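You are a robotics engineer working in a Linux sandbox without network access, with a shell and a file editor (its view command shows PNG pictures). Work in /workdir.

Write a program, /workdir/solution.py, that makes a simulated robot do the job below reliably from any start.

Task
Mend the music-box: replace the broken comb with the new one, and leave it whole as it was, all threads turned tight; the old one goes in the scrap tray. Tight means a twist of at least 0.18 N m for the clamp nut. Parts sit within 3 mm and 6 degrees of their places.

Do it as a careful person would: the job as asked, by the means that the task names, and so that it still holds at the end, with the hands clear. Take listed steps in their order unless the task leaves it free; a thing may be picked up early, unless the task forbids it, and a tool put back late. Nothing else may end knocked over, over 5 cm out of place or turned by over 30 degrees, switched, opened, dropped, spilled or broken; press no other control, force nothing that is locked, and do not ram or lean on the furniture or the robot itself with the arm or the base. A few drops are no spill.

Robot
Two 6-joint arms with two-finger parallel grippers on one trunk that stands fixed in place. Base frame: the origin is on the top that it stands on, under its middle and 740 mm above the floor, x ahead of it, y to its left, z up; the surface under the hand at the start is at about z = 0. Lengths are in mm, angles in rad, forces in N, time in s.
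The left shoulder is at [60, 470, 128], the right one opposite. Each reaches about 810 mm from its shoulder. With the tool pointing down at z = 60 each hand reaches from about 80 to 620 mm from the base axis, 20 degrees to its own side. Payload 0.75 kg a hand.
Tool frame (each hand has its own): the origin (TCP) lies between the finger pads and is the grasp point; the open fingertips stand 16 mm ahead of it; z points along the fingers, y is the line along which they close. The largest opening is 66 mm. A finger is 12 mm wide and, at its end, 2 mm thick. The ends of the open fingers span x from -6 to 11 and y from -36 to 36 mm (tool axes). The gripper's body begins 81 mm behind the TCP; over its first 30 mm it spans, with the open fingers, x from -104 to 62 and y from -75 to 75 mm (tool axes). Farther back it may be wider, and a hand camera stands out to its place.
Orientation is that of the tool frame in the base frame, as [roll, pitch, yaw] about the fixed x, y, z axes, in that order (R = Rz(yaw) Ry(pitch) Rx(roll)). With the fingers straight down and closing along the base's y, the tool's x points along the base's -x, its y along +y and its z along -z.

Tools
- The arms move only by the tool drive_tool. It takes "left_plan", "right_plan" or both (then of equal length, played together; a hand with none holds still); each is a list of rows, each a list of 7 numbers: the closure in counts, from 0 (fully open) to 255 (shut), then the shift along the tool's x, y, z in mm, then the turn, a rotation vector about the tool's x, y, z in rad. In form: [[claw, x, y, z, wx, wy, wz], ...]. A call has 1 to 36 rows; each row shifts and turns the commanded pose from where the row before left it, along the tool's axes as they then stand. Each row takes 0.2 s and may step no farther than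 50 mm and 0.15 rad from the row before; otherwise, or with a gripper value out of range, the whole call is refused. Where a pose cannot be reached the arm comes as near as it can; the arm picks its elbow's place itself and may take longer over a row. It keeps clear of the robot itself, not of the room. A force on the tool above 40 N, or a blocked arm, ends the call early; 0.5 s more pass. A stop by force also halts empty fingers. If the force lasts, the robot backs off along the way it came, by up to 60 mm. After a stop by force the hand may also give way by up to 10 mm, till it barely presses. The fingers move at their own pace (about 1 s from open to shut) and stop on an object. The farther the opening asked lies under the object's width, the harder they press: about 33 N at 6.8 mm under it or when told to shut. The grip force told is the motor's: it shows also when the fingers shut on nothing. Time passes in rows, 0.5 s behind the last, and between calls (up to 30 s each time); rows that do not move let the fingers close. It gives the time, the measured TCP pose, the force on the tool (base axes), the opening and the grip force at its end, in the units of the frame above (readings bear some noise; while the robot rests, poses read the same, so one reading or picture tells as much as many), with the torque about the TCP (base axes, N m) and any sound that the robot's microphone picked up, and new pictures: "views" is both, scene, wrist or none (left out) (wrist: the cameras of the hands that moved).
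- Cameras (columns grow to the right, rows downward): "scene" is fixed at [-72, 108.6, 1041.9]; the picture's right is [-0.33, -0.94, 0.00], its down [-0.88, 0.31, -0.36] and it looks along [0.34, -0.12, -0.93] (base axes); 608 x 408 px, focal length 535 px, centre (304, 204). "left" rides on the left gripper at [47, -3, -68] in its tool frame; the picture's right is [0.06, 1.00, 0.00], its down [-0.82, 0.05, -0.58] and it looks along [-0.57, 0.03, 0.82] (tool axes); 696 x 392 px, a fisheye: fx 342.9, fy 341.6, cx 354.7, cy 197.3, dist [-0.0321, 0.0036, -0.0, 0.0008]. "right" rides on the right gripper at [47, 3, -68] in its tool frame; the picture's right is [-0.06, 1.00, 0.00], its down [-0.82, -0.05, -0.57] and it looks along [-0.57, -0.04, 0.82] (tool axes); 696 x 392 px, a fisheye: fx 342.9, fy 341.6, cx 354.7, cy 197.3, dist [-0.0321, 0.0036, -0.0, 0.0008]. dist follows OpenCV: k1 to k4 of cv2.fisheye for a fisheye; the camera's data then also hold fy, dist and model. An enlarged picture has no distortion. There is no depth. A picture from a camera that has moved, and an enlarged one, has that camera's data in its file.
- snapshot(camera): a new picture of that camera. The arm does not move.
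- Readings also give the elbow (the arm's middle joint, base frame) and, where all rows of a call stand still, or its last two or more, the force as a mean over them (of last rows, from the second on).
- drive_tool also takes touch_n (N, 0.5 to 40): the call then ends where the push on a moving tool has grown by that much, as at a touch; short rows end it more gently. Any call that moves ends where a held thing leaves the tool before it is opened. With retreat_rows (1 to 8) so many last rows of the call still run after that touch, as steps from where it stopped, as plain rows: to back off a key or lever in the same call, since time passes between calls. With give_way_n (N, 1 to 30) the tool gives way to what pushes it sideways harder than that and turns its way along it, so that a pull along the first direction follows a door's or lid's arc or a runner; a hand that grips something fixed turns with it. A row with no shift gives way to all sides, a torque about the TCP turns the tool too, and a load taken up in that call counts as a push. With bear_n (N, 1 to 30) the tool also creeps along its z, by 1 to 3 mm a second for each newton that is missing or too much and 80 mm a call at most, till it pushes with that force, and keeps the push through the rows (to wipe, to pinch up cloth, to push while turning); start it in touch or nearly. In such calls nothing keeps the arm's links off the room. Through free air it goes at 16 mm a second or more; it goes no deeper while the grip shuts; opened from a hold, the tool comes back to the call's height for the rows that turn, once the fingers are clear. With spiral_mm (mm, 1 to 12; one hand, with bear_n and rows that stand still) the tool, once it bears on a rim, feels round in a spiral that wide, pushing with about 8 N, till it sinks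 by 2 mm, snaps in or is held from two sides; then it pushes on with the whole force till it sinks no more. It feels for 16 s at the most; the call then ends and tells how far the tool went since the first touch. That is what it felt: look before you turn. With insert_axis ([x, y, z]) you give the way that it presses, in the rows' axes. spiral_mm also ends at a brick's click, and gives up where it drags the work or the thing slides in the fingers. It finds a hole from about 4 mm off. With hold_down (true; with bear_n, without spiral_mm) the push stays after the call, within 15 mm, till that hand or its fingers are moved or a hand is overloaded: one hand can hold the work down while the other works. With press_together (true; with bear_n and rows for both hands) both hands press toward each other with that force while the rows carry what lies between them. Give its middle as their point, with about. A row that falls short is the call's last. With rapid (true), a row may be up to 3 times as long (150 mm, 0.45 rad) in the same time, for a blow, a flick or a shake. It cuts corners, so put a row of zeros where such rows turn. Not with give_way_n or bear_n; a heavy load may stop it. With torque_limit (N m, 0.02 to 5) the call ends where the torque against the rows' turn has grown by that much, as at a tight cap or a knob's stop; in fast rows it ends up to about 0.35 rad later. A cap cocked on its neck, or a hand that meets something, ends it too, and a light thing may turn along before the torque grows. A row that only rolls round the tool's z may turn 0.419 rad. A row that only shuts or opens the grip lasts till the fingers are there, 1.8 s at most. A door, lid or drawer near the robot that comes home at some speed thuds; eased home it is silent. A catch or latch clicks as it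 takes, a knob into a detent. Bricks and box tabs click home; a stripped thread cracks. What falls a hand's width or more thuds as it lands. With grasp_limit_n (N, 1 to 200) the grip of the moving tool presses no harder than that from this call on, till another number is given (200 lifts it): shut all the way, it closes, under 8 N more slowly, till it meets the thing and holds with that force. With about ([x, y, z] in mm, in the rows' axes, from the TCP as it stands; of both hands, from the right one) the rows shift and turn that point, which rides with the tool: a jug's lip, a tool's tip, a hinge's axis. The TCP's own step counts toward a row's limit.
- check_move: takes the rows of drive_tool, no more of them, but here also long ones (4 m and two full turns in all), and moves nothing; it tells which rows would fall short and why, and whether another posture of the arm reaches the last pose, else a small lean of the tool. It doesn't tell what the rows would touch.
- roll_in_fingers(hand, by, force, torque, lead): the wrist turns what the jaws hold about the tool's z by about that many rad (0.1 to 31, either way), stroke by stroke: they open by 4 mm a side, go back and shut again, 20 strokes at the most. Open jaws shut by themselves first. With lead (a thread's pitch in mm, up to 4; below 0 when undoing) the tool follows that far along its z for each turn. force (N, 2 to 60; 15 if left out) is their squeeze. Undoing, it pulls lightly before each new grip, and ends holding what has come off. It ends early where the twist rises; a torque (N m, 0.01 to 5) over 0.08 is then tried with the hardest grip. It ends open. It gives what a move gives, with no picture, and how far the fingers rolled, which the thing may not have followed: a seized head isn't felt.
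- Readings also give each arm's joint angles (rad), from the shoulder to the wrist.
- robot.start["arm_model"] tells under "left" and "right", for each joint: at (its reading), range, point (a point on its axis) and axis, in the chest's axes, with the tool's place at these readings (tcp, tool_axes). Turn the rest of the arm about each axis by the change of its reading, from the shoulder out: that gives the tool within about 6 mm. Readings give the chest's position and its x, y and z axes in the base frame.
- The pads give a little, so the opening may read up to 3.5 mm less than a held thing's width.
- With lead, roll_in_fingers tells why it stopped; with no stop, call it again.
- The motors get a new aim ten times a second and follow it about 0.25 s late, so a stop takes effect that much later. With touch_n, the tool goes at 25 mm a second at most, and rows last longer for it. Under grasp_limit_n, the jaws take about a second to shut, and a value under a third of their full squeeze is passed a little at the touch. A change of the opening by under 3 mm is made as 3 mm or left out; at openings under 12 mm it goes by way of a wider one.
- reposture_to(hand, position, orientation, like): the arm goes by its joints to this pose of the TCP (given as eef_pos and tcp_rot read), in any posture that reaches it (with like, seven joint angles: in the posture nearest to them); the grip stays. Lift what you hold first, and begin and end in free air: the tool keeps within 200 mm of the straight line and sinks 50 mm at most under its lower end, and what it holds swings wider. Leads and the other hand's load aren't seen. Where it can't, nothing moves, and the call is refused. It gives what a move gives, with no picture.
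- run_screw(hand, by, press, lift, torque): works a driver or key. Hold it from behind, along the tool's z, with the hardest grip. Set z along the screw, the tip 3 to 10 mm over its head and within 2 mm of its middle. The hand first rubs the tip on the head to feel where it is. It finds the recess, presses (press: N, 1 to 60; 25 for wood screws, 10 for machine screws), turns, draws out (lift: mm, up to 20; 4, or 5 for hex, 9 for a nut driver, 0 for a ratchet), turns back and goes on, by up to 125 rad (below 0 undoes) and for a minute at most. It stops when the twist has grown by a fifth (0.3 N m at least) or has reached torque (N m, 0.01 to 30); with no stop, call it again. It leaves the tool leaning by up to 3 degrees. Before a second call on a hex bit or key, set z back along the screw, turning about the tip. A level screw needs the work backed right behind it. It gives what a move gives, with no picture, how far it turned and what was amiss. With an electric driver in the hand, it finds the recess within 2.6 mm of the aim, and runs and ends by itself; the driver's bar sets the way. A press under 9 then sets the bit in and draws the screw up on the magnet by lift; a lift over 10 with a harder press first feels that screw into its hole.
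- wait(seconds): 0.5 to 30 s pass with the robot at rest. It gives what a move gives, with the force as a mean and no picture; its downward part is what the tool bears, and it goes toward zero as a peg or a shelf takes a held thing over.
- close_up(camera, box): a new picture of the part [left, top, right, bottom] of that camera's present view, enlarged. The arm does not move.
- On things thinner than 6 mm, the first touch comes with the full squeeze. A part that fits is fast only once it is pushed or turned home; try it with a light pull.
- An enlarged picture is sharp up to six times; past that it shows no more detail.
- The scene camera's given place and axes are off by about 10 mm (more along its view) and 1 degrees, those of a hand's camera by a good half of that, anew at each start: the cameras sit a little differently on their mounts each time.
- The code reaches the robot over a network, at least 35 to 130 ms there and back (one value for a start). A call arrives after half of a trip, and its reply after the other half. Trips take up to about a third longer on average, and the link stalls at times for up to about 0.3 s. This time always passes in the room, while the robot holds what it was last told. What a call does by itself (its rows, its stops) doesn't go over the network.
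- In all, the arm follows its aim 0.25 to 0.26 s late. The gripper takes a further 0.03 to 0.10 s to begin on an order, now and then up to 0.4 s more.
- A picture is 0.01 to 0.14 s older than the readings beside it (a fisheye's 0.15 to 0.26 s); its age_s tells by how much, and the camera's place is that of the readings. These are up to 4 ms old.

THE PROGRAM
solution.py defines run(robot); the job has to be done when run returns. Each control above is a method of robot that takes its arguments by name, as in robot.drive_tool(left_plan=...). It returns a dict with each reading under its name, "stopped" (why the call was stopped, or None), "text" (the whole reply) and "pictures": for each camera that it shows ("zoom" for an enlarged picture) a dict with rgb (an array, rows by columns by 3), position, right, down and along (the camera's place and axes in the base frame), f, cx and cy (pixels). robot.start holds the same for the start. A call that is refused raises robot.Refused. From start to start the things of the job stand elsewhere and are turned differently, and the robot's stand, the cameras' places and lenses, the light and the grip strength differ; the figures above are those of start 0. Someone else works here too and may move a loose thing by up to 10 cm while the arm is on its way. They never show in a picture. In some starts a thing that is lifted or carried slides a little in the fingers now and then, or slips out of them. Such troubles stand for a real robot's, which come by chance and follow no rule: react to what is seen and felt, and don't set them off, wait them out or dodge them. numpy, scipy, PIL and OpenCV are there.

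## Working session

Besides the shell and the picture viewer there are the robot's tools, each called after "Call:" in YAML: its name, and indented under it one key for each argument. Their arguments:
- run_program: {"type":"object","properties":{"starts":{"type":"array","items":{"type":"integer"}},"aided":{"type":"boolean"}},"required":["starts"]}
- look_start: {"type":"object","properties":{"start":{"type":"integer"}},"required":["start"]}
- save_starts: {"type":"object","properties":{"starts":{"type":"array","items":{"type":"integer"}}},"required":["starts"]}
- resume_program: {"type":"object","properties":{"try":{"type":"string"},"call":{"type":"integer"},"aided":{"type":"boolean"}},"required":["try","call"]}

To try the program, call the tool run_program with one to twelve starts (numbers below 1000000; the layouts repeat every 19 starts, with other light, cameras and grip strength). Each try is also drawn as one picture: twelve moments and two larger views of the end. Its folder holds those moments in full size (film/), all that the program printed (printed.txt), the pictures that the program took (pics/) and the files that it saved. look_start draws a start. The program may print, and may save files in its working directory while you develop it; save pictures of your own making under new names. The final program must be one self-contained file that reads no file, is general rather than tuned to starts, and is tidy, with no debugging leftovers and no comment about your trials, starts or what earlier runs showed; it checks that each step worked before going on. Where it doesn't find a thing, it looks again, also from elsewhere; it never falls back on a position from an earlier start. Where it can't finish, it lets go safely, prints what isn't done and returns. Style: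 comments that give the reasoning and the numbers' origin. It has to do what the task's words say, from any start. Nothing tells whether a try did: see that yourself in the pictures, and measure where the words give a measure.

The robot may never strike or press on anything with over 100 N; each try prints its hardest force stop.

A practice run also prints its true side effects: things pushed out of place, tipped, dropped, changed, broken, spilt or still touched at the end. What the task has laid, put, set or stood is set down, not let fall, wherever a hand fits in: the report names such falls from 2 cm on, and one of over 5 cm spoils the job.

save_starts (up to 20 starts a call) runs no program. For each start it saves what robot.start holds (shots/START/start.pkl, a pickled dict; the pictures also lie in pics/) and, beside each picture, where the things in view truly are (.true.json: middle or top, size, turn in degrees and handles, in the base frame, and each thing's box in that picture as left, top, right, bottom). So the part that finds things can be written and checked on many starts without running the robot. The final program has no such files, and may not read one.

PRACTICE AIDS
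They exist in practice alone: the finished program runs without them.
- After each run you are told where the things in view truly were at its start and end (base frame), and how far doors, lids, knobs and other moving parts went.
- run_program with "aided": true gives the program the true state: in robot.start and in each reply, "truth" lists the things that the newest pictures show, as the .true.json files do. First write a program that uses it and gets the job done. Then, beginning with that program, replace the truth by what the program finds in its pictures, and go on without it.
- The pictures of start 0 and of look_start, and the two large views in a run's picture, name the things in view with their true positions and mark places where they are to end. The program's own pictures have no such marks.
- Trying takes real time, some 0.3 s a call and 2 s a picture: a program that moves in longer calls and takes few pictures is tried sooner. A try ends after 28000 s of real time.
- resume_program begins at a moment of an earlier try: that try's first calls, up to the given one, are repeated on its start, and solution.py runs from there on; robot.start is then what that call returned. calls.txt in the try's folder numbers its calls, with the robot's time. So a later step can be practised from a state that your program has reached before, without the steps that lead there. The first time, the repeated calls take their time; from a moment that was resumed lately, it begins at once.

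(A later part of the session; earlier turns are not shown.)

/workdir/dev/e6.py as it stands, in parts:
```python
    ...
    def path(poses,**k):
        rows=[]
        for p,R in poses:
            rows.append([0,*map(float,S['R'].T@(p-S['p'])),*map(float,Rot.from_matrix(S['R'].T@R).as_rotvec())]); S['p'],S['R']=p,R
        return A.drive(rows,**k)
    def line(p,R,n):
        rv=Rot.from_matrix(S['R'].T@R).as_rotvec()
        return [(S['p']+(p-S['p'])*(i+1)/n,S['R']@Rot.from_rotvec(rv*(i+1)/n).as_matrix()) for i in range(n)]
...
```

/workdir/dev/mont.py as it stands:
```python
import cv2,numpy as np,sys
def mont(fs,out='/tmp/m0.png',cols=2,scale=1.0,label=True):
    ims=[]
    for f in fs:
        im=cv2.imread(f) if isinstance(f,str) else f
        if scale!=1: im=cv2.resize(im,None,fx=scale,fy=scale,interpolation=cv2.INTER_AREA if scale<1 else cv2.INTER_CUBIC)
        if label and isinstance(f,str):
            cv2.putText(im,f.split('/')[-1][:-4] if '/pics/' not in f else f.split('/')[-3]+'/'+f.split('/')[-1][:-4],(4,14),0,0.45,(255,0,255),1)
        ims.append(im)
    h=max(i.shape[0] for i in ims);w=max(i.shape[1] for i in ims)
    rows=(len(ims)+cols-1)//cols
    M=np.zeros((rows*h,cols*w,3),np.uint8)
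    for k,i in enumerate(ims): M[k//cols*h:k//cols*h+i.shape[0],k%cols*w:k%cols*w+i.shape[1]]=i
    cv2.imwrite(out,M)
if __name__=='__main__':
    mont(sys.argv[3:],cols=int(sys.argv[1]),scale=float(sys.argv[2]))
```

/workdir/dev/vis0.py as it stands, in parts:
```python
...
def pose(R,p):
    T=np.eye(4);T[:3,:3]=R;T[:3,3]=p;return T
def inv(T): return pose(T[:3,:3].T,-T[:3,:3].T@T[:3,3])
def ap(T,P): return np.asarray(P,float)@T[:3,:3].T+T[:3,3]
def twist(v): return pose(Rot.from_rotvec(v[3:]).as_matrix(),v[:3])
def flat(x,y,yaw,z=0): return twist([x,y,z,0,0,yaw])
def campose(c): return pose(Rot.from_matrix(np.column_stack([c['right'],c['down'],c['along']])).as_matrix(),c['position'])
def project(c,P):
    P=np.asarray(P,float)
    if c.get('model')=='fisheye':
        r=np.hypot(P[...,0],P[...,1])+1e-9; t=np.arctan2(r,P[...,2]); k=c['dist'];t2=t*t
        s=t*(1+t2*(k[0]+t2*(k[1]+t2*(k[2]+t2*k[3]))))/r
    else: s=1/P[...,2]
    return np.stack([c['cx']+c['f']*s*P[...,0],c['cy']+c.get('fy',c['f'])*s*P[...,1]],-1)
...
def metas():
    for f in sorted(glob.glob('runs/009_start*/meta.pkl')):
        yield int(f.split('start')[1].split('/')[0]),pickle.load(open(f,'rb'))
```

View /tmp/m0.png

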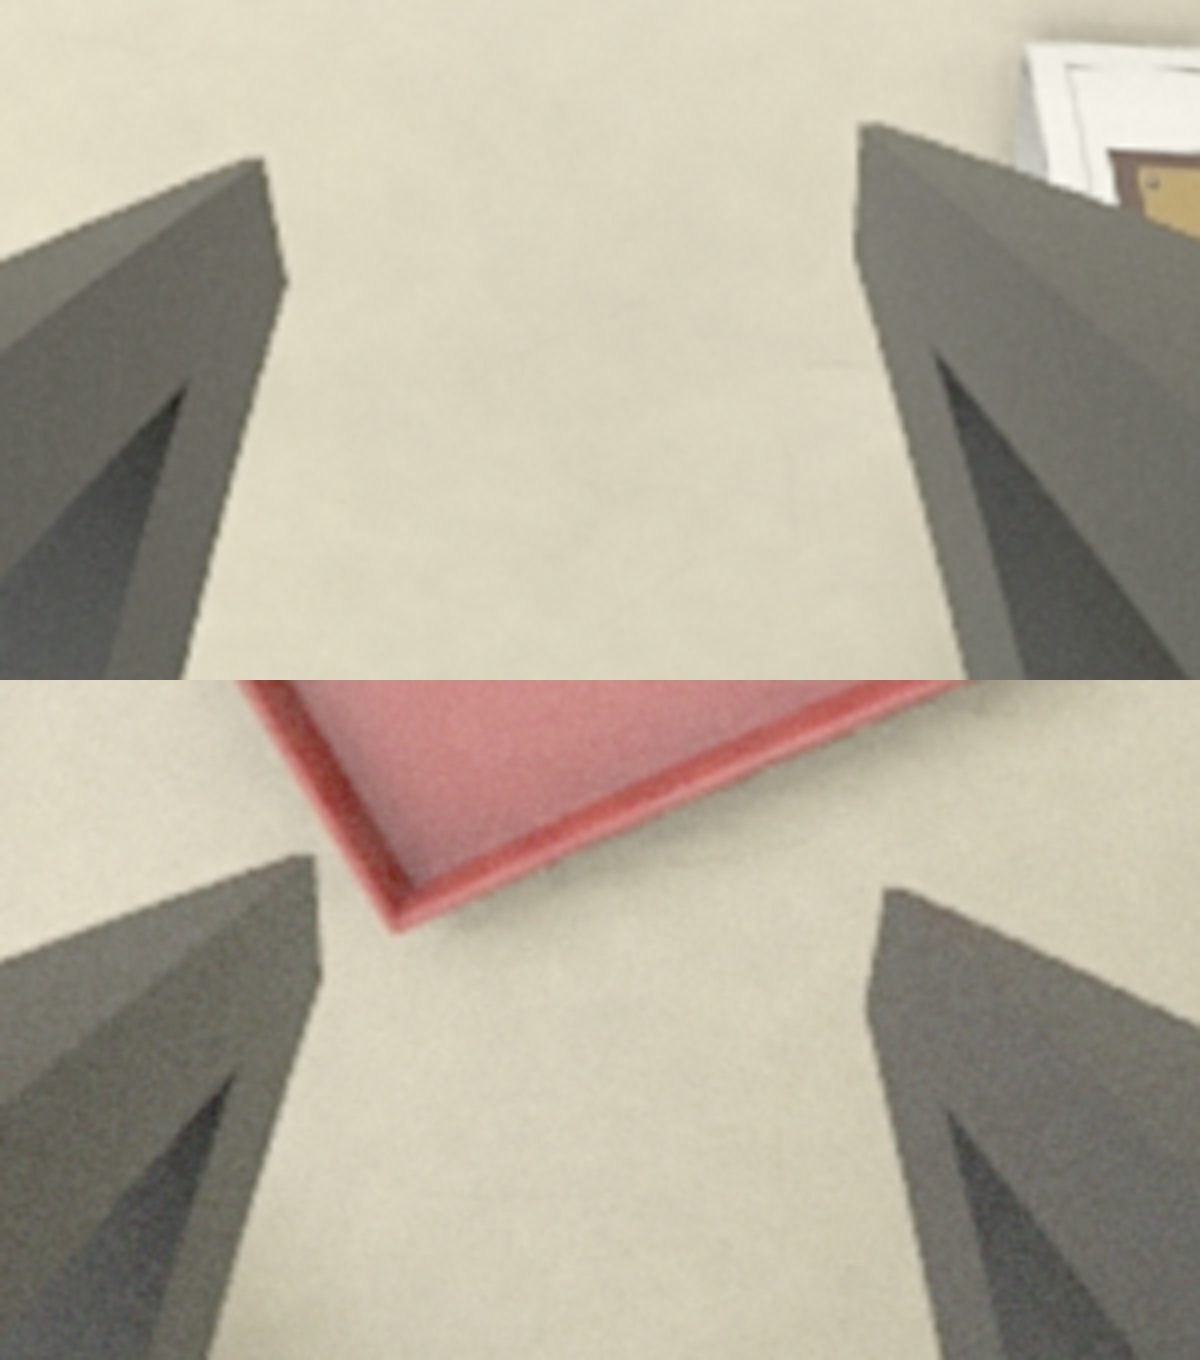

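```bash
cd /workdir; cat > dev/fing.py <<'EOF'
import sys;sys.path.insert(0,'dev')
from vis0 import *
def nominal(side):
    s=1 if side=='right' else -1
    return pose(Rot.from_matrix(np.column_stack([[-.06*s,.9982,0],[-.817,-.049*s,-.5745],[-.5735,-.035*s,.8185]])).as_matrix(),[47,2.8*s,-68.1])
def samples(V,gap):
    # V: A,B,C,D,E
    P=[];Tn=[];S=[]
    for sg in(1,-1):
        W=(V+[0,gap/2,0])*[1,sg,1]
        for i,j,n,a,b in((0,1,14,0,.95),(2,3,6,.15,.85),(3,4,20,.05,1)):
            t=np.linspace(a,b,n)[:,None];P.append(W[i]+(W[j]-W[i])*t);Tn.append(np.tile((W[j]-W[i])/np.linalg.norm(W[j]-W[i]),(n,1)));S+= [sg]*n
    return np.vstack(P),np.vstack(Tn),np.array(S)
def pn(c,M,V,gap):
    P,Tn,S=samples(V,gap);Mi=inv(M)
    U=project(c,ap(Mi,P));d=project(c,ap(Mi,P+.1*Tn))-U;d/=np.linalg.norm(d,axis=1)[:,None]
    return U,np.stack([-d[:,1],d[:,0]],1)*S[:,None]   # outward
def grey(c): return cv2.GaussianBlur(c['rgb'].max(2).astype(np.float32),(0,0),.7)
def samp(g,U): return map_coordinates(g,[U[...,1],U[...,0]],order=1,mode='nearest')
def meas(g,U,N,rad):
    s=np.arange(-rad,rad+.01,.25);Q=U[:,None]+s[None,:,None]*N[:,None]
    G=samp(g,Q+N[:,None]*.75)-samp(g,Q-N[:,None]*.75)
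    k=G.argmax(1).clip(3,len(s)-4);i=np.arange(len(U))
    a,b,c=G[i,k-3],G[i,k],G[i,k+3];o=s[k]+.75*.5*(a-c)/np.minimum(a-2*b+c,-1e-6)
    ok=(b>12)&(U[:,1]<385)&(np.abs(o)<rad)
    return U+o.clip(-rad,rad)[:,None]*N,ok
if __name__=='__main__':
    V=np.array([[12,19,-12],[5,1.5,16],[5,0,16],[-5,0,16],[-12,1,-25.]])
    m=pickle.load(open('runs/009_start8/meta.pkl','rb'));x=m[2];c=x['pic']
    obs=np.array([[[500,150],[419,121],[415,121],[413.5,152],[442,260]],[[200,155],[261,129.5],[265.5,129.5],[272,160],[246,260]]])
    def f(v):
        M=nominal('right')@twist(np.r_[v[:3],0,0,0]);V=v[3:].reshape(5,3)
        r=[(project(c,ap(inv(M),(V+[0,20,0])*[1,sg,1]))-obs[k]).ravel() for k,sg in enumerate((1,-1))]
        return np.r_[r[0],r[1],v[:3]*.01,V[2,1]*10,V[3,1]*10,(V[2,2]-16)*10,(V[3,2]-16)*10,(V[2,0]+V[3,0]),(V[1,2]-16)*10,(V[4,1]-1),(V[0,0]-12)*.3]
    v=least_squares(f,np.r_[0,0,0,V.ravel()]).x;V=v[3:].reshape(5,3);print(v[:3],V)
    cams=[]
    for s,m in metas():
        for side in('left','right'):
            ims=[(x['pic'],grey(x['pic']),x['gap']) for x in m if x.get('side')==side and x['tag'] in('finger','comb','nut')]
            best=None
            for dx in np.arange(-12,13,2):
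              for dy in np.arange(-12,13,2):
                for dz in np.arange(-12,13,3):
                    c,g,gap=ims[1];U,N=pn(c,nominal(side)@twist([dx,dy,dz,0,0,0]),V,gap)
                    sc=np.mean(np.clip(samp(g,U+5*N),0,110)-np.clip(samp(g,U-5*N),0,110))
                    if best is None or sc>best[0]:best=(sc,dx,dy,dz)
            cams.append(dict(s=s,side=side,ims=ims,v=np.r_[best[1:],0,0,0].astype(float)))
    for rad in(10,5,3,2,1.5):
        for C in cams:
            M=nominal(C['side'])@twist(C['v']);C['obs']=[]
            for c,g,gap in C['ims']:
                U,N=pn(c,M,V,gap);Q,ok=meas(g,U,N,rad);C['obs'].append((Q,ok))
        V0=V.copy()
        def f(v):
            V=v[:15].reshape(5,3);r=[(V-V0).ravel()*.05,[(V[2,2]-V[3,2])*3,(V[1,2]-V[2,2])*3]]
            for k,C in enumerate(cams):
                w=v[15+6*k:21+6*k];M=nominal(C['side'])@twist(w);r.append(w/np.array([3.5]*3+[.006]*3)*.5)
                for (c,g,gap),(Q,ok) in zip(C['ims'],C['obs']):
                    U,N=pn(c,M,V,gap);r.append((((Q-U)*N).sum(1))[ok])
            return np.concatenate(r)
        o=least_squares(f,np.r_[V.ravel(),np.concatenate([C['v'] for C in cams])],loss='soft_l1',f_scale=.4,max_nfev=12,x_scale=np.r_[[1]*15,np.tile([1,1,1,.01,.01,.01],len(cams))])
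        V=o.x[:15].reshape(5,3)
        for k,C in enumerate(cams):C['v']=o.x[15+6*k:21+6*k]
        print(rad,np.median(np.abs(o.fun)),V.ravel())
    for C in cams:print(C['s'],C['side'],C['v'][:3],C['v'][3:]*57.3)
    pickle.dump((V,{(C['s'],C['side']):C['v'] for C in cams}),open('dev/fing.pkl','wb'))
EOF
time python3 dev/fing.py
```

```text
[3.69 5.3  4.44] [[ -6.72  28.59  24.52]
 [  5.24   1.22  16.  ]
 [  5.16   0.01  16.  ]
 [ -4.32  -0.02  16.01]
 [-12.93   1.71 -16.16]]
10 0.3058997809894839 [ -5.27  30.59  19.22   6.28   1.99  14.78   5.32  -0.16  17.93  -4.73  -0.1   18.43 -17.08   3.34 -14.75]
5 0.2249202449682616 [ -4.4   31.38  16.2    6.75   2.43  13.1    5.34  -0.09  18.48  -4.78  -0.11  18.69 -17.24   3.37 -14.67]
3 0.12285279364648628 [ 10.93  18.91 -15.42   5.84   4.58  13.7    5.13  -0.01  20.36  -5.26  -0.11  20.21 -17.75   3.36 -13.49]
2 0.11987320718978434 [ 11.7   17.56 -15.8    4.61   1.74  20.21   4.99  -0.    19.98  -5.04  -0.1   19.81 -17.4    3.33 -13.65]
1.5 0.1215703370250108 [ 15.41  16.45 -15.69   8.98   1.78  17.44  -0.32  -0.1   17.43  -0.84  -0.1   17.41 -12.76   3.2  -14.78]
1 left [ 3.45 -0.55  0.85] [ 0.25  0.23 -0.53]
1 right [ 0.58  6.14 -1.95] [0.03 0.21 0.3 ]
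11 left [  3.5  -1.4 -11.9] [0.24 0.03 0.36]
11 right [0.82 0.28 5.05] [ 0.07 -0.22 -0.48]
12 left [  1.32  -1.66 -13.15] [ 0.04  0.03 -0.15]
12 right [ 3.45 -6.41  4.69] [-0.08 -0.32  0.31]
13 left [ 0.49  1.51 13.6 ] [-0.47 -0.09 -0.33]
13 right [ 0.   -6.18 -6.37] [ 0.35 -0.06  0.47]
14 left [ 1.17  2.23 -1.21] [ 0.28 -0.07 -0.15]
14 right [-0.32 -4.76  8.23] [-0.29 -0.41  0.32]
18 left [-3.   -0.37 -3.16] [-0.2   0.48  0.3 ]
18 right [ 3.81 -1.59 -2.06] [ 0.22 -0.21  0.18]
3 left [-4.68  4.1  -3.47] [-0.15  0.04  0.18]
3 right [-1.87  1.37 -1.3 ] [-0.3  -0.17 -0.6 ]
8 left [ 1.41 -0.21 -1.44] [ 0.56  0.25 -0.07]
8 right [3.86 0.58 3.25] [-0.55  0.04 -0.44]
real	1m8.798s
user	1m16.293s
sys	0m0.172s
```

```bash
cd /workdir; python3 - <<'EOF'
import re
s=open('dev/fing.py').read()
s=s.replace("((0,1,14,0,.95),(2,3,6,.15,.85),(3,4,20,.05,1))","((0,1,14,0,.93),(1,2,1,.5,.5),(2,3,6,.15,.85),(3,4,20,.05,1))")
s=s.replace("V=v[3:].reshape(5,3);print(v[:3],V)","V=np.array([[14.4,17.56,-19.8],[7.5,1.6,16],[7.7,0,16],[-2.3,-.1,16],[-14.7,3.33,-17.65]])")
s=s.replace("[(V[2,2]-V[3,2])*3,(V[1,2]-V[2,2])*3]","(V[1:4,2]-16)*100,[(V[1,0]-V[2,0])*100,(V[0,2]+20)*100,(V[4,2]+18)*100]")
s=s.replace("w/np.array([3.5]*3+[.006]*3)*.5","w/np.array([3,3,7]+[.006]*3)*.3")
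s=s.replace("for rad in(10,5,3,2,1.5)","for rad in(6,3,2,1.5)")
s=s.replace("for dz in np.arange(-12,13,3)","for dz in np.arange(-18,19,3)")
open('dev/fing.py','w').write(s)
EOF
time python3 dev/fing.py
```

```text
6 0.18641004151305932 [ 14.06  18.36 -19.66   7.37   1.73  16.     7.78  -0.37  15.99  -2.67  -0.2   16.5  -15.77   3.5  -17.69]
3 0.14738655712798582 [ 13.95  18.52 -20.     7.24   1.53  16.     7.25  -0.21  16.22  -2.79  -0.18  16.32 -15.85   3.52 -17.98]
2 0.13746934681141187 [ 13.92  18.32 -20.     7.15   1.42  16.     7.15  -0.21  16.01  -2.86  -0.18  16.13 -15.73   3.47 -18.01]
1.5 0.13113223078615102 [ 13.87  18.14 -20.     6.99   1.45  16.     6.99  -0.12  16.02  -2.94  -0.15  16.   -15.62   3.43 -18.  ]
1 left [3.44 1.49 1.11] [-0.02  0.16 -0.55]
1 right [ 0.7   8.4  -1.71] [-0.07  0.21  0.29]
11 left [  3.4    0.47 -11.62] [-0.1   0.01  0.34]
11 right [0.93 2.47 5.26] [-0.11 -0.21 -0.47]
12 left [  1.3    0.17 -12.82] [-0.32 -0.02 -0.16]
12 right [ 3.55 -4.43  4.92] [-0.44 -0.3   0.3 ]
13 left [ 0.37  3.78 13.83] [-0.59 -0.09 -0.33]
13 right [ 0.16 -4.35 -6.11] [-0.06 -0.08  0.49]
14 left [ 1.11  4.36 -0.95] [ 0.08 -0.1  -0.15]
14 right [-0.18 -2.66  8.44] [-0.56 -0.42  0.33]
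18 left [-2.9   1.73 -2.9 ] [-0.42  0.36  0.32]
18 right [ 4.05  0.44 -1.81] [-0.05 -0.28  0.18]
3 left [-4.86  6.28 -3.19] [-0.3   0.08  0.19]
3 right [-1.8   3.48 -1.09] [-0.53 -0.14 -0.58]
8 left [ 1.4   1.79 -1.16] [ 0.27  0.18 -0.08]
8 right [4.07 2.76 3.46] [-0.73 -0.01 -0.47]
real	0m57.708s
user	1m3.153s
sys	0m0.164s
```

```bash
cd /workdir; cat > dev/box0.py <<'EOF'
import sys,json;sys.path.insert(0,'dev')
from vis0 import *
def load(f):
    c=json.load(open(f[:-4]+'.json'));c['rgb']=cv2.imread(f)[...,::-1];return c
if __name__=='__main__':
    # rectified top view of the box at z=22 and side views
    c=load('runs/002_start7/pics/001_zoom.png');B=flat(241,16,np.radians(-115));M=inv(campose(c))@B
    X,Y=np.meshgrid(np.arange(-170,170,.25),np.arange(100,-100,-.25))
    U=project(c,ap(M,np.stack([X,Y,X*0+22],-1))).astype(np.float32)
    im=cv2.remap(c['rgb'][...,::-1].copy(),U[...,0],U[...,1],cv2.INTER_CUBIC)
    for x in range(-160,170,20): cv2.line(im,(int((x+170)*4),0),(int((x+170)*4),12),(255,0,0));cv2.putText(im,str(x),(int((x+170)*4),24),0,.4,(255,0,0))
    for y in range(-80,100,20): cv2.line(im,(0,int((100-y)*4)),(12,int((100-y)*4)),(255,0,0));cv2.putText(im,str(y),(14,int((100-y)*4)),0,.4,(255,0,0))
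    c=load('runs/002_start8/pics/001_zoom.png')
    s=cv2.resize(c['rgb'][60:408,20:600,::-1],None,fx=1360/580,fy=1360/580,interpolation=cv2.INTER_CUBIC)
    cv2.imwrite('/tmp/m0.png',np.vstack([im,s]))
EOF
python3 dev/box0.py
```

```text
(no output)
```

View /tmp/m0.png

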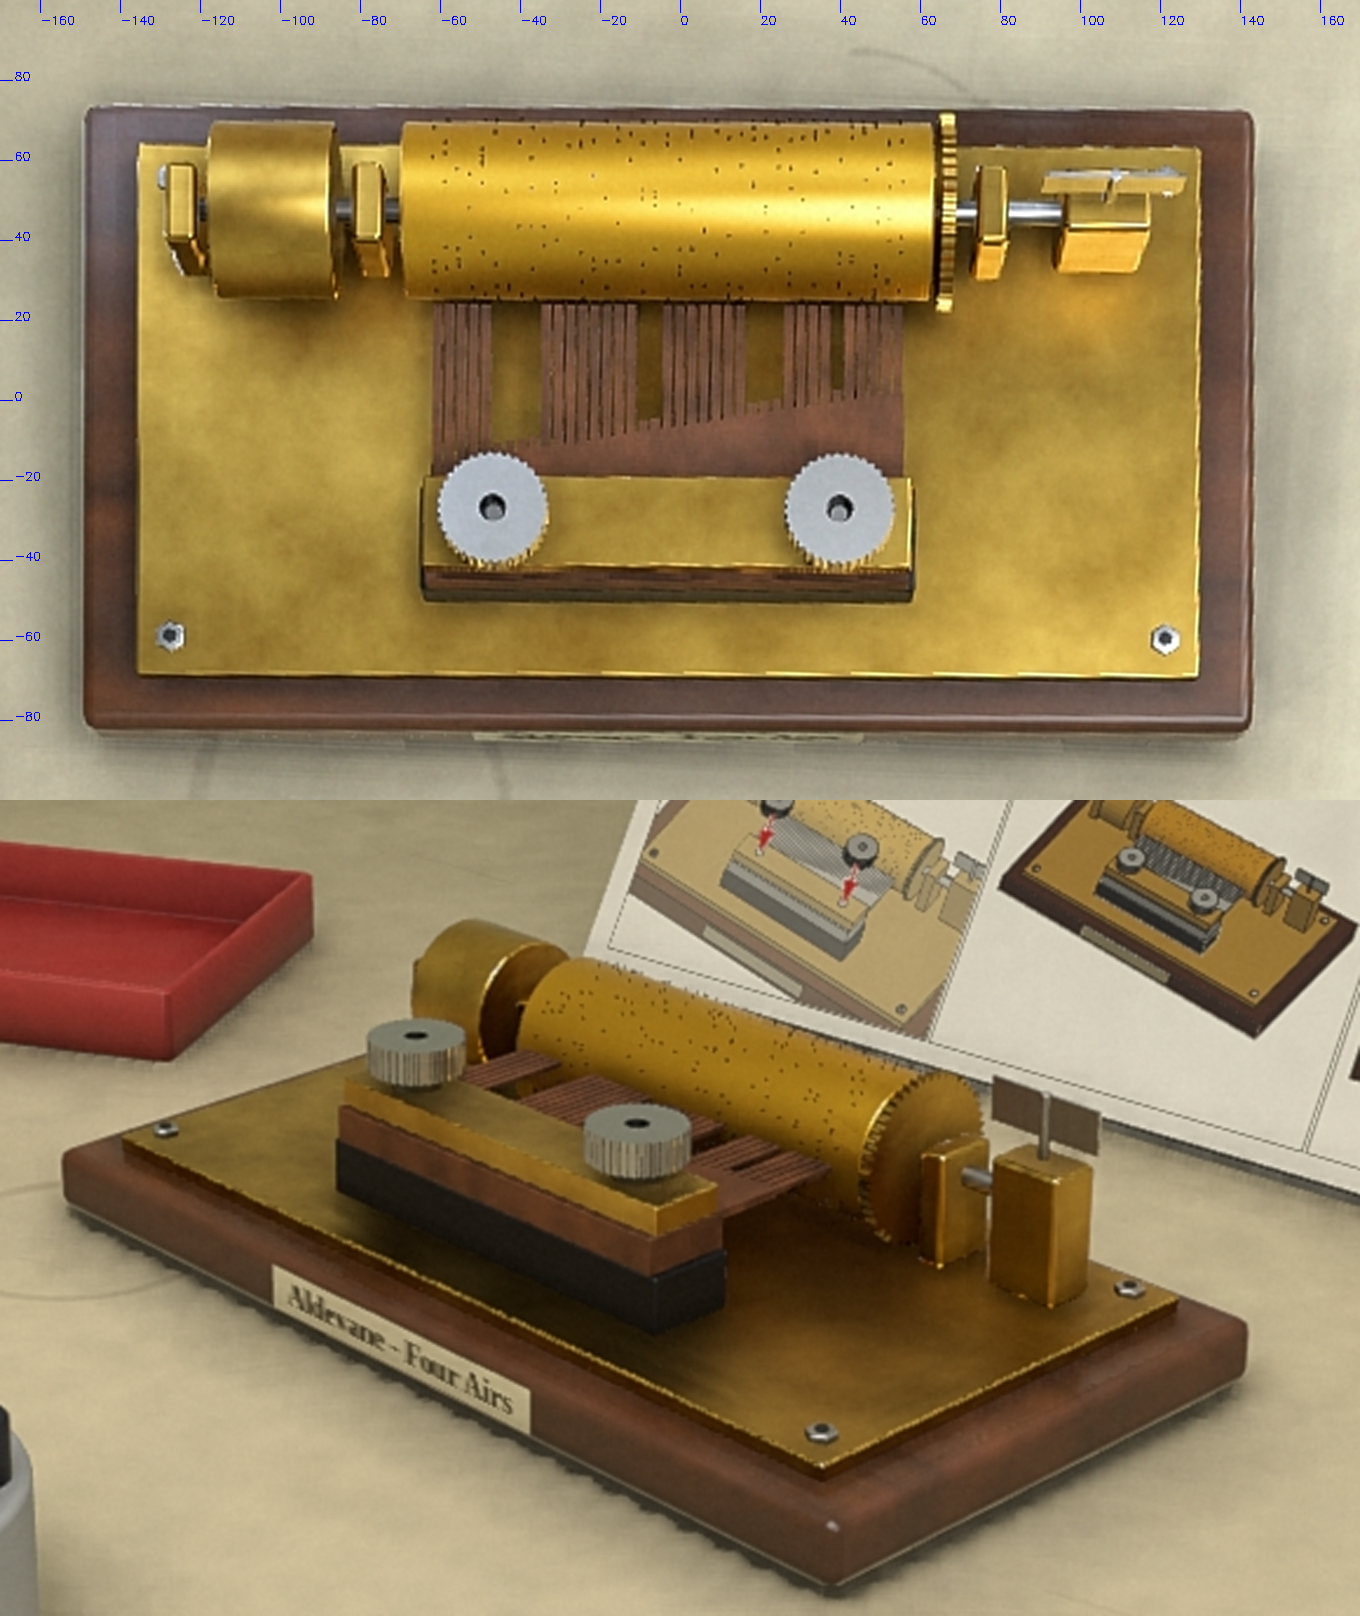

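```bash
cd /workdir; mkdir -p src
cat > src/10_geometry.py <<'EOF'
import math

import cv2
import numpy as np
from scipy.spatial.transform import Rotation


# ---------------------------------------------------------------- geometry
# Poses are 4 x 4 matrices, lengths mm, angles rad.

def pose(rot=None, pos=(0, 0, 0)):
    m = np.eye(4)
    if rot is not None:
        m[:3, :3] = rot
    m[:3, 3] = pos
    return m


def shift(x=0.0, y=0.0, z=0.0):
    return pose(pos=(x, y, z))


def turn(vector):
    return cv2.Rodrigues(np.asarray(vector, float))[0]


def turn_vector(rot):
    return Rotation.from_matrix(rot[:3, :3]).as_rotvec()


def twist(v):
    """The pose that shifts by v[:3] and turns by the rotation vector v[3:]."""
    return pose(turn(v[3:]), v[:3])


def flat(x, y, heading, z=0.0):
    return twist([x, y, z, 0, 0, heading])


def inverse(m):
    return pose(m[:3, :3].T, -m[:3, :3].T @ m[:3, 3])


def apply(m, points):
    return np.asarray(points, float) @ m[:3, :3].T + m[:3, 3]


def heading_of(m):
    return math.atan2(m[1, 0], m[0, 0])


def tilt_of(m):
    return math.acos(np.clip(m[2, 2], -1, 1))


def wrap(angle):
    return (angle + math.pi) % (2 * math.pi) - math.pi


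def unit(v):
    v = np.asarray(v, float)
    return v / (np.linalg.norm(v, axis=-1, keepdims=True) + 1e-12)


def levelling(m):
    """The smallest turn that sets a pose's z upright."""
    axis = np.cross(m[:3, 2], [0, 0, 1])
    return turn(unit(axis) * tilt_of(m))


def downward(pos, heading):
    """A tool pose with the fingers straight down and the tool's x (the camera's side) at that heading."""
    c, s = math.cos(heading), math.sin(heading)
    return pose([[c, s, 0], [s, -c, 0], [0, 0, -1]], pos)
EOF
cat > src/20_vision.py <<'EOF'


# ---------------------------------------------------------------- pictures and edge fitting

# What changes from the inside of an edge to its outside.
ANY, LIGHTER, LESS_YELLOW, WARMER, LESS_RED = range(5)


class Edges:
    """Points on a thing's edges, in its own frame, each with a direction out of the thing across that edge."""

    def __init__(self, points=(), along=(), out=(), kind=(), weight=()):
        self.points, self.along, self.out = (np.reshape(a, (-1, 3)).astype(float) for a in (points, along, out))
        self.kind = np.array(kind, int)
        self.weight = np.array(weight, float)

    def columns(self):
        return self.points, self.along, self.out, self.kind, self.weight

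    def __len__(self):
        return len(self.kind)

    def __add__(self, other):
        return Edges(*(np.concatenate(pair) for pair in zip(self.columns(), other.columns())))

    def __getitem__(self, chosen):
        return Edges(*(column[chosen] for column in self.columns()))


def line(a, b, out, kind, pitch=4.0, weight=1.0):
    a, b = np.array(a, float), np.array(b, float)
    n = max(1, int(round(np.linalg.norm(b - a) / pitch)))
    part = (np.arange(n)[:, None] + 0.5) / n
    return Edges(a + (b - a) * part, [unit(b - a)] * n, [out] * n, [kind] * n, [weight] * n)


def ring(x, y, z, radius, kind, n=24, weight=1.0):
    angle = np.arange(n) * 2 * math.pi / n
    out = np.column_stack([np.cos(angle), np.sin(angle), np.zeros(n)])
    return Edges([x, y, z] + radius * out, np.cross([0, 0, 1], out), out, [kind] * n, [weight] * n)


def outline(block, eye, kind, pitch=4.0, weight=1.0, rounding=0.0, top=False):
    """The outline of a block (x0, x1, y0, y1, z0, z1) seen from above, or with top the rim of its top face.

    A side that faces the eye ends in its lower edge, any other in its upper one.
    """
    edges = Edges()
    margin = rounding + 1.0
    for axis in (0, 1):
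        other = 1 - axis
        for sign, place in ((-1, block[2 * axis]), (1, block[2 * axis + 1])):
            lower = (eye[axis] - place) * sign > 0 and not top
            a, out = np.zeros(3), np.zeros(3)
            out[axis] = sign
            a[axis] = place - sign * rounding
            a[2] = block[4] + rounding if lower else block[5] - rounding
            sight = a - eye
            sight[other] = 0
            across = unit(out - unit(sight) * (out @ unit(sight)))
            a += rounding * across
            b = a.copy()
            a[other], b[other] = block[2 * other] + margin, block[2 * other + 1] - margin
            edges += line(a, b, across, kind, pitch, weight)
    return edges


def behind(points, eye, blocks):
    """Which points a block hides from the eye (slab test along each line of sight)."""
    hidden = np.zeros(len(points), bool)
    sight = eye - points
    sight = np.where(np.abs(sight) < 1e-9, 1e-9, sight)
    for block in blocks:
        a, b = (np.array(block[0::2]) - points) / sight, (np.array(block[1::2]) - points) / sight
        enter, leave = np.minimum(a, b).max(1), np.maximum(a, b).min(1)
        hidden |= (enter < leave) & (leave > 0.01) & (enter < 1)
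    return hidden


class View:
    """One picture, with the camera's pose as far as it is known."""

    def __init__(self, picture, camera=None):
        self.picture = picture
        if camera is None:
            axes = np.column_stack([picture['right'], picture['down'], picture['along']])
            camera = pose(Rotation.from_matrix(axes).as_matrix(), picture['position'])
        self.camera = camera
        self.rgb = cv2.GaussianBlur(picture['rgb'].astype(np.float32), (0, 0), 0.7)
        r, g, b = cv2.split(self.rgb)
        total = r + g + b + 30
        # One layer for each kind of edge, scaled so that a step of 1 is a clear one.
        self.layers = cv2.merge([np.log(total) / 0.2, (b - g) / total / 0.08, (r - b) / total / 0.08, (g - r) / total / 0.08])
        self.clear = np.zeros(total.shape, np.uint8)
        self.clear[3:-3, 3:-3] = 1
        if picture.get('model') == 'fisheye':
            # The lens leaves the picture's corners black.
            rows, columns = np.indices(total.shape)
            self.clear[np.hypot(columns - picture['cx'], rows - picture['cy']) > 335] = 0

    def pixels(self, points):
        """Where points in the camera's frame fall in the picture."""
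        c = self.picture
        if c.get('model') == 'fisheye':
            radius = np.hypot(points[..., 0], points[..., 1]) + 1e-9
            angle = np.minimum(np.arctan2(radius, points[..., 2]), 1.5)
            scale = angle * np.polyval([*c['dist'][::-1], 1], angle ** 2) / radius
        else:
            scale = 1 / np.maximum(points[..., 2], 1e-3)
        return np.stack([c['cx'] + c['f'] * scale * points[..., 0],
                         c['cy'] + c.get('fy', c['f']) * scale * points[..., 1]], -1)

    def sights(self, pixels):
        """The lines of sight through pixels, in the camera's frame."""
        c = self.picture
        xy = (np.asarray(pixels, float) - [c['cx'], c['cy']]) / [c['f'], c.get('fy', c['f'])]
        if c.get('model') != 'fisheye':
            return unit(np.concatenate([xy, np.ones_like(xy[..., :1])], -1))
        bent = np.linalg.norm(xy, axis=-1, keepdims=True)
        angle = bent
        for _ in range(8):
            angle = bent / np.polyval([*c['dist'][::-1], 1], angle ** 2)
        return np.concatenate([unit(xy) * np.sin(angle), np.cos(angle)], -1)

    def seen(self, place, points):
        return self.pixels(apply(inverse(self.camera) @ place, points))

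    def eye(self, place):
        return (inverse(place) @ self.camera)[:3, 3]

    @staticmethod
    def sample(image, pixels, nearest=False):
        grid = pixels.reshape(len(pixels), -1, 2).astype(np.float32)
        values = cv2.remap(image, grid, None, cv2.INTER_NEAREST if nearest else cv2.INTER_LINEAR)
        return values.reshape(pixels.shape[:-1] + image.shape[2:])

    def shows(self, pixels):
        return self.sample(self.clear, pixels, nearest=True) > 0

    def cover(self, polygon, margin):
        """Marks a part of the picture as hidden."""
        corners = [np.round(np.clip(polygon, -3000, 3000)).astype(np.int32)]
        cv2.fillPoly(self.clear, corners, 0)
        cv2.polylines(self.clear, corners, True, 0, 2 * margin + 1)

    def trace(self, place, edges):
        """The edge points' pixels and the outward normals there."""
        at = self.seen(place, edges.points)
        along = unit(self.seen(place, edges.points + 0.1 * edges.along) - at)
        normal = np.stack([-along[:, 1], along[:, 0]], -1)
        outward = self.seen(place, edges.points + 0.1 * edges.out) - at
        return at, normal * np.sign((normal * outward).sum(-1, keepdims=True))

    def contrast(self, at, normal, kind, span):
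        """From 0 to 1: how clearly the picture changes across these pixels as an edge of that kind does."""
        step = self.sample(self.layers, at + span * normal) - self.sample(self.layers, at - span * normal)
        kind = np.reshape(kind, (-1,) + (1,) * (at.ndim - 1))
        signed = np.take_along_axis(step, np.broadcast_to(np.maximum(kind - 1, 0), step.shape[:-1] + (1,)), -1)
        return np.clip(np.where(kind == ANY, np.abs(step).max(-1, keepdims=True), signed)[..., 0], 0, 1)

    def find_edges(self, at, normal, kind, reach):
        """How far along its normal each point's edge lies (px), and whether one was found."""
        offsets = np.arange(-reach - 1, reach + 1.01, 0.5)
        grid = at[:, None] + offsets[None, :, None] * normal[:, None]
        normals = normal[:, None]
        slope = np.linalg.norm(self.sample(self.rgb, grid + 0.75 * normals) - self.sample(self.rgb, grid - 0.75 * normals), axis=-1)
        peak = np.zeros_like(slope, bool)
        peak[:, 2:-2] = (slope[:, 2:-2] >= slope[:, 1:-3]) & (slope[:, 2:-2] > slope[:, 3:-1])
        # A slope of 7 grey levels stands out of the grain; among clear edges the nearer one is preferred.
        worth = self.contrast(grid, normals, kind, 2.0) * peak * (slope > 7) * self.shows(grid)
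        best = (worth * slope ** 0.5 * np.exp(-0.5 * (offsets / reach) ** 2)).argmax(1).clip(2, len(offsets) - 3)
        rows = np.arange(len(at))
        before, here, after = (slope[rows, best + k] for k in (-1, 0, 1))
        fine = np.clip(0.25 * (before - after) / np.minimum(before - 2 * here + after, -1e-6), -0.3, 0.3)
        return offsets[best] + fine, worth[rows, best] > 0.35


class Fit:
    """A thing's pose as fitted to a picture; share is the part of its visible edge points that were found."""

    def __init__(self, place, share=0.0, count=0, spread=None):
        self.place, self.share, self.count, self.spread = place, share, count, spread


def fit(view, model, guess, doubt, reaches=(6, 4, 3, 2, 1.5), start=None):
    """Fits a model's edges to a picture by reweighted least squares.

    model(eye) gives the edges seen from that point. doubt is how far the guess may be off: shifts along and turns
    about the thing's own axes.
    """
    doubt = np.array(doubt, float)
    nudges = np.diag([0.01] * 3 + [1e-4] * 3)
    place = guess if start is None else start
    for reach in reaches:
        edges = model(view.eye(place))
        edges = edges[view.shows(view.seen(place, edges.points))] if len(edges) else edges
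        if len(edges) < 8:
            return Fit(place)
        at, normal = view.trace(place, edges)
        offset, found = view.find_edges(at, normal, edges.kind, reach)
        target = at + offset[:, None] * normal
        slopes = np.stack([((view.seen(place @ twist(n), edges.points) - at) * normal).sum(1) / n.sum() for n in nudges], 1)
        for _ in range(4):
            miss = ((target - view.seen(place, edges.points)) * normal).sum(1)
            # An edge point is good to about 0.7 px; one that lies far off the others belongs to something else.
            weight = edges.weight * found / (1 + (miss / (0.35 * reach)) ** 2) ** 2 / 0.7 ** 2
            away = inverse(guess) @ place
            away = np.r_[away[:3, 3], turn_vector(away)]
            normal_matrix = slopes.T @ (weight[:, None] * slopes) + np.diag(doubt ** -2)
            place = place @ twist(np.linalg.solve(normal_matrix, slopes.T @ (weight * miss) - away / doubt ** 2))
    good = found & (np.abs(miss) < 1.0)
    return Fit(place, (edges.weight * good).sum() / edges.weight.sum(), int(good.sum()),
               np.sqrt(np.diag(np.linalg.inv(normal_matrix))))
EOF
cat > dev/dv.py <<'EOF'
import sys,glob,pickle,json
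sys.path.insert(0,'/workdir/dev')
for _f in sorted(glob.glob('/workdir/src/*.py')): exec(compile(open(_f).read(),_f,'exec'))
from mont import mont
np.set_printoptions(precision=2,suppress=True,linewidth=200)
def load(f):
    c=json.load(open(f[:-4]+'.json'));c['rgb']=cv2.imread(f)[...,::-1].copy();return c
def metas():
    for f in sorted(glob.glob('runs/009_start*/meta.pkl')):
        yield int(f.split('start')[1].split('/')[0]),pickle.load(open(f,'rb'))
def draw(view,items,scale=2,crop=None,text='',gamma=1.0):
    im=view.picture['rgb'][...,::-1].copy()
    if gamma!=1: im=(255*(im/255.)**gamma).astype(np.uint8)
    im[view.clear==0]=im[view.clear==0]*.8+np.array([40,0,0])
    im=cv2.resize(im,None,fx=scale,fy=scale,interpolation=cv2.INTER_CUBIC)
    for model,place in items:
        e=model(view.eye(place))
        if not len(e): continue
        at,n=view.trace(place,e);off,fd=view.find_edges(at,n,e.kind,1.5);sh=view.shows(at)
        for u,o,f,s in zip(at,off,fd,sh):
            if s: cv2.circle(im,tuple(int(round(v*16)) for v in (u+.5)*scale-.5),int(16*max(1,scale*.6)),(0,255,0) if f and abs(o)<1 else (255,0,255),-1,cv2.LINE_AA,4)
    if crop: im=im[int(crop[1]*scale):int(crop[3]*scale),int(crop[0]*scale):int(crop[2]*scale)].copy()
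    cv2.putText(im,text,(4,16),0,.5,(255,0,0),2)
    return im
def true_place(T,name,k=0):
    t=T[name][k];return flat(t['centre'][0],t['centre'][1],math.radians(t['yaw']),t['foot_top_z'][0])
EOF
cat > dev/box1.py <<'EOF'
exec(open('dev/dv.py').read())
from scipy.optimize import least_squares
D0=dict(wx=150,wy=80,wz=20,wz0=1,wr=2.5,px=136,py=68,pz0=20,pz=24,sx=128,sy=60,sz=27,sr=1.7,bx=62,by0=-50,by1=-22,nr=13,hr=3.2,nx=42,ny=-36)
def mk(D):
    def model(eye):
        e=outline((-D['wx'],D['wx'],-D['wy'],D['wy'],D['wz0'],D['wz']),eye,LIGHTER,6,rounding=D['wr'])
        e+=outline((-D['px'],D['px'],-D['py'],D['py'],D['pz0'],D['pz']),eye,LESS_YELLOW,6)
        for s in(1,-1):
            e+=ring(s*D['sx'],-D['sy'],D['sz'],D['sr'],LIGHTER,8)
        e+=outline((-D['bx'],D['bx'],D['by0'],D['by1'],D['pz'],42),eye,WARMER,4)
        for s in(1,-1):
            e+=ring(s*D['nx'],D['ny'],74,D['nr'],WARMER,32)+ring(s*D['nx'],D['ny'],74,D['hr'],LIGHTER,12)
        return e
    return model
OCC=[(-130,126,18,68,25,78),(-60,60,-49,19,43,52),(-60,60,-47,-25,52,60),(31,53,-47,-25,60,73),(-53,-31,-47,-25,60,73),(-60,60,-48,-24,25,41)]
def vis(D):
    def model(eye):
        e=mk(D)(eye);return e[~behind(e.points,eye,OCC)]
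    return model
def search(view,model,guess,reach,step,span=3):
    e=model(view.eye(guess));g=np.arange(-reach,reach+.01,step);out=[]
    _,n=view.trace(guess,e)
    d=np.array([(x,y,0) for x in g for y in g])
    at=view.seen(guess,e.points[:,None]+d[None])
    sh=view.shows(at);sc=(view.contrast(at,n[:,None],e.kind,span)*sh*e.weight[:,None]).sum(0)/((sh*e.weight[:,None]).sum(0)+20)
    res=[]
    for k in np.argsort(-sc):
        if all(np.linalg.norm(d[k]-r)>2.5*step for r in res):res.append(d[k])
        if len(res)==4:break
    return [guess@shift(*r) for r in res]
if __name__=='__main__':
    views=[]
    for s,(x,y,a) in {7:(241,16,-115),8:(263,-7,-95),17:(247,-10,-89)}.items():
        for k in(1,3):
            v=View(load(f'runs/002_start{s}/pics/00{k}_zoom.png'));g=flat(x,y,math.radians(a))
            best=None
            for dz in(-25,-12,0,12,25):
                g2=shift(*(v.camera[:3,2]*dz))@g
                for c in search(v,vis(D0),g2,30,1.0,4):
                    f=fit(v,vis(D0),g,[20,20,20,.015,.015,.02],(10,6,4,3,2),c)
                    if best is None or f.share>best.share:best=f
            print(s,k,best.share,best.count);views.append([v,best.place,g])
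    mont([draw(v,[(vis(D0),p)],1.5) for v,p,g in views],cols=2)
    pickle.dump([(v.picture,p,g) for v,p,g in views],open('/tmp/views.pkl','wb'))
EOF
time python3 dev/box1.py
```

```text
7 1 0.8948948948948949 298
7 3 0.6890243902439024 113
8 1 0.5766871165644172 188
8 3 0.624113475177305 88
17 1 0.64576802507837 206
17 3 0.6708074534161491 108
real	0m6.299s
user	0m6.306s
sys	0m0.453s
```

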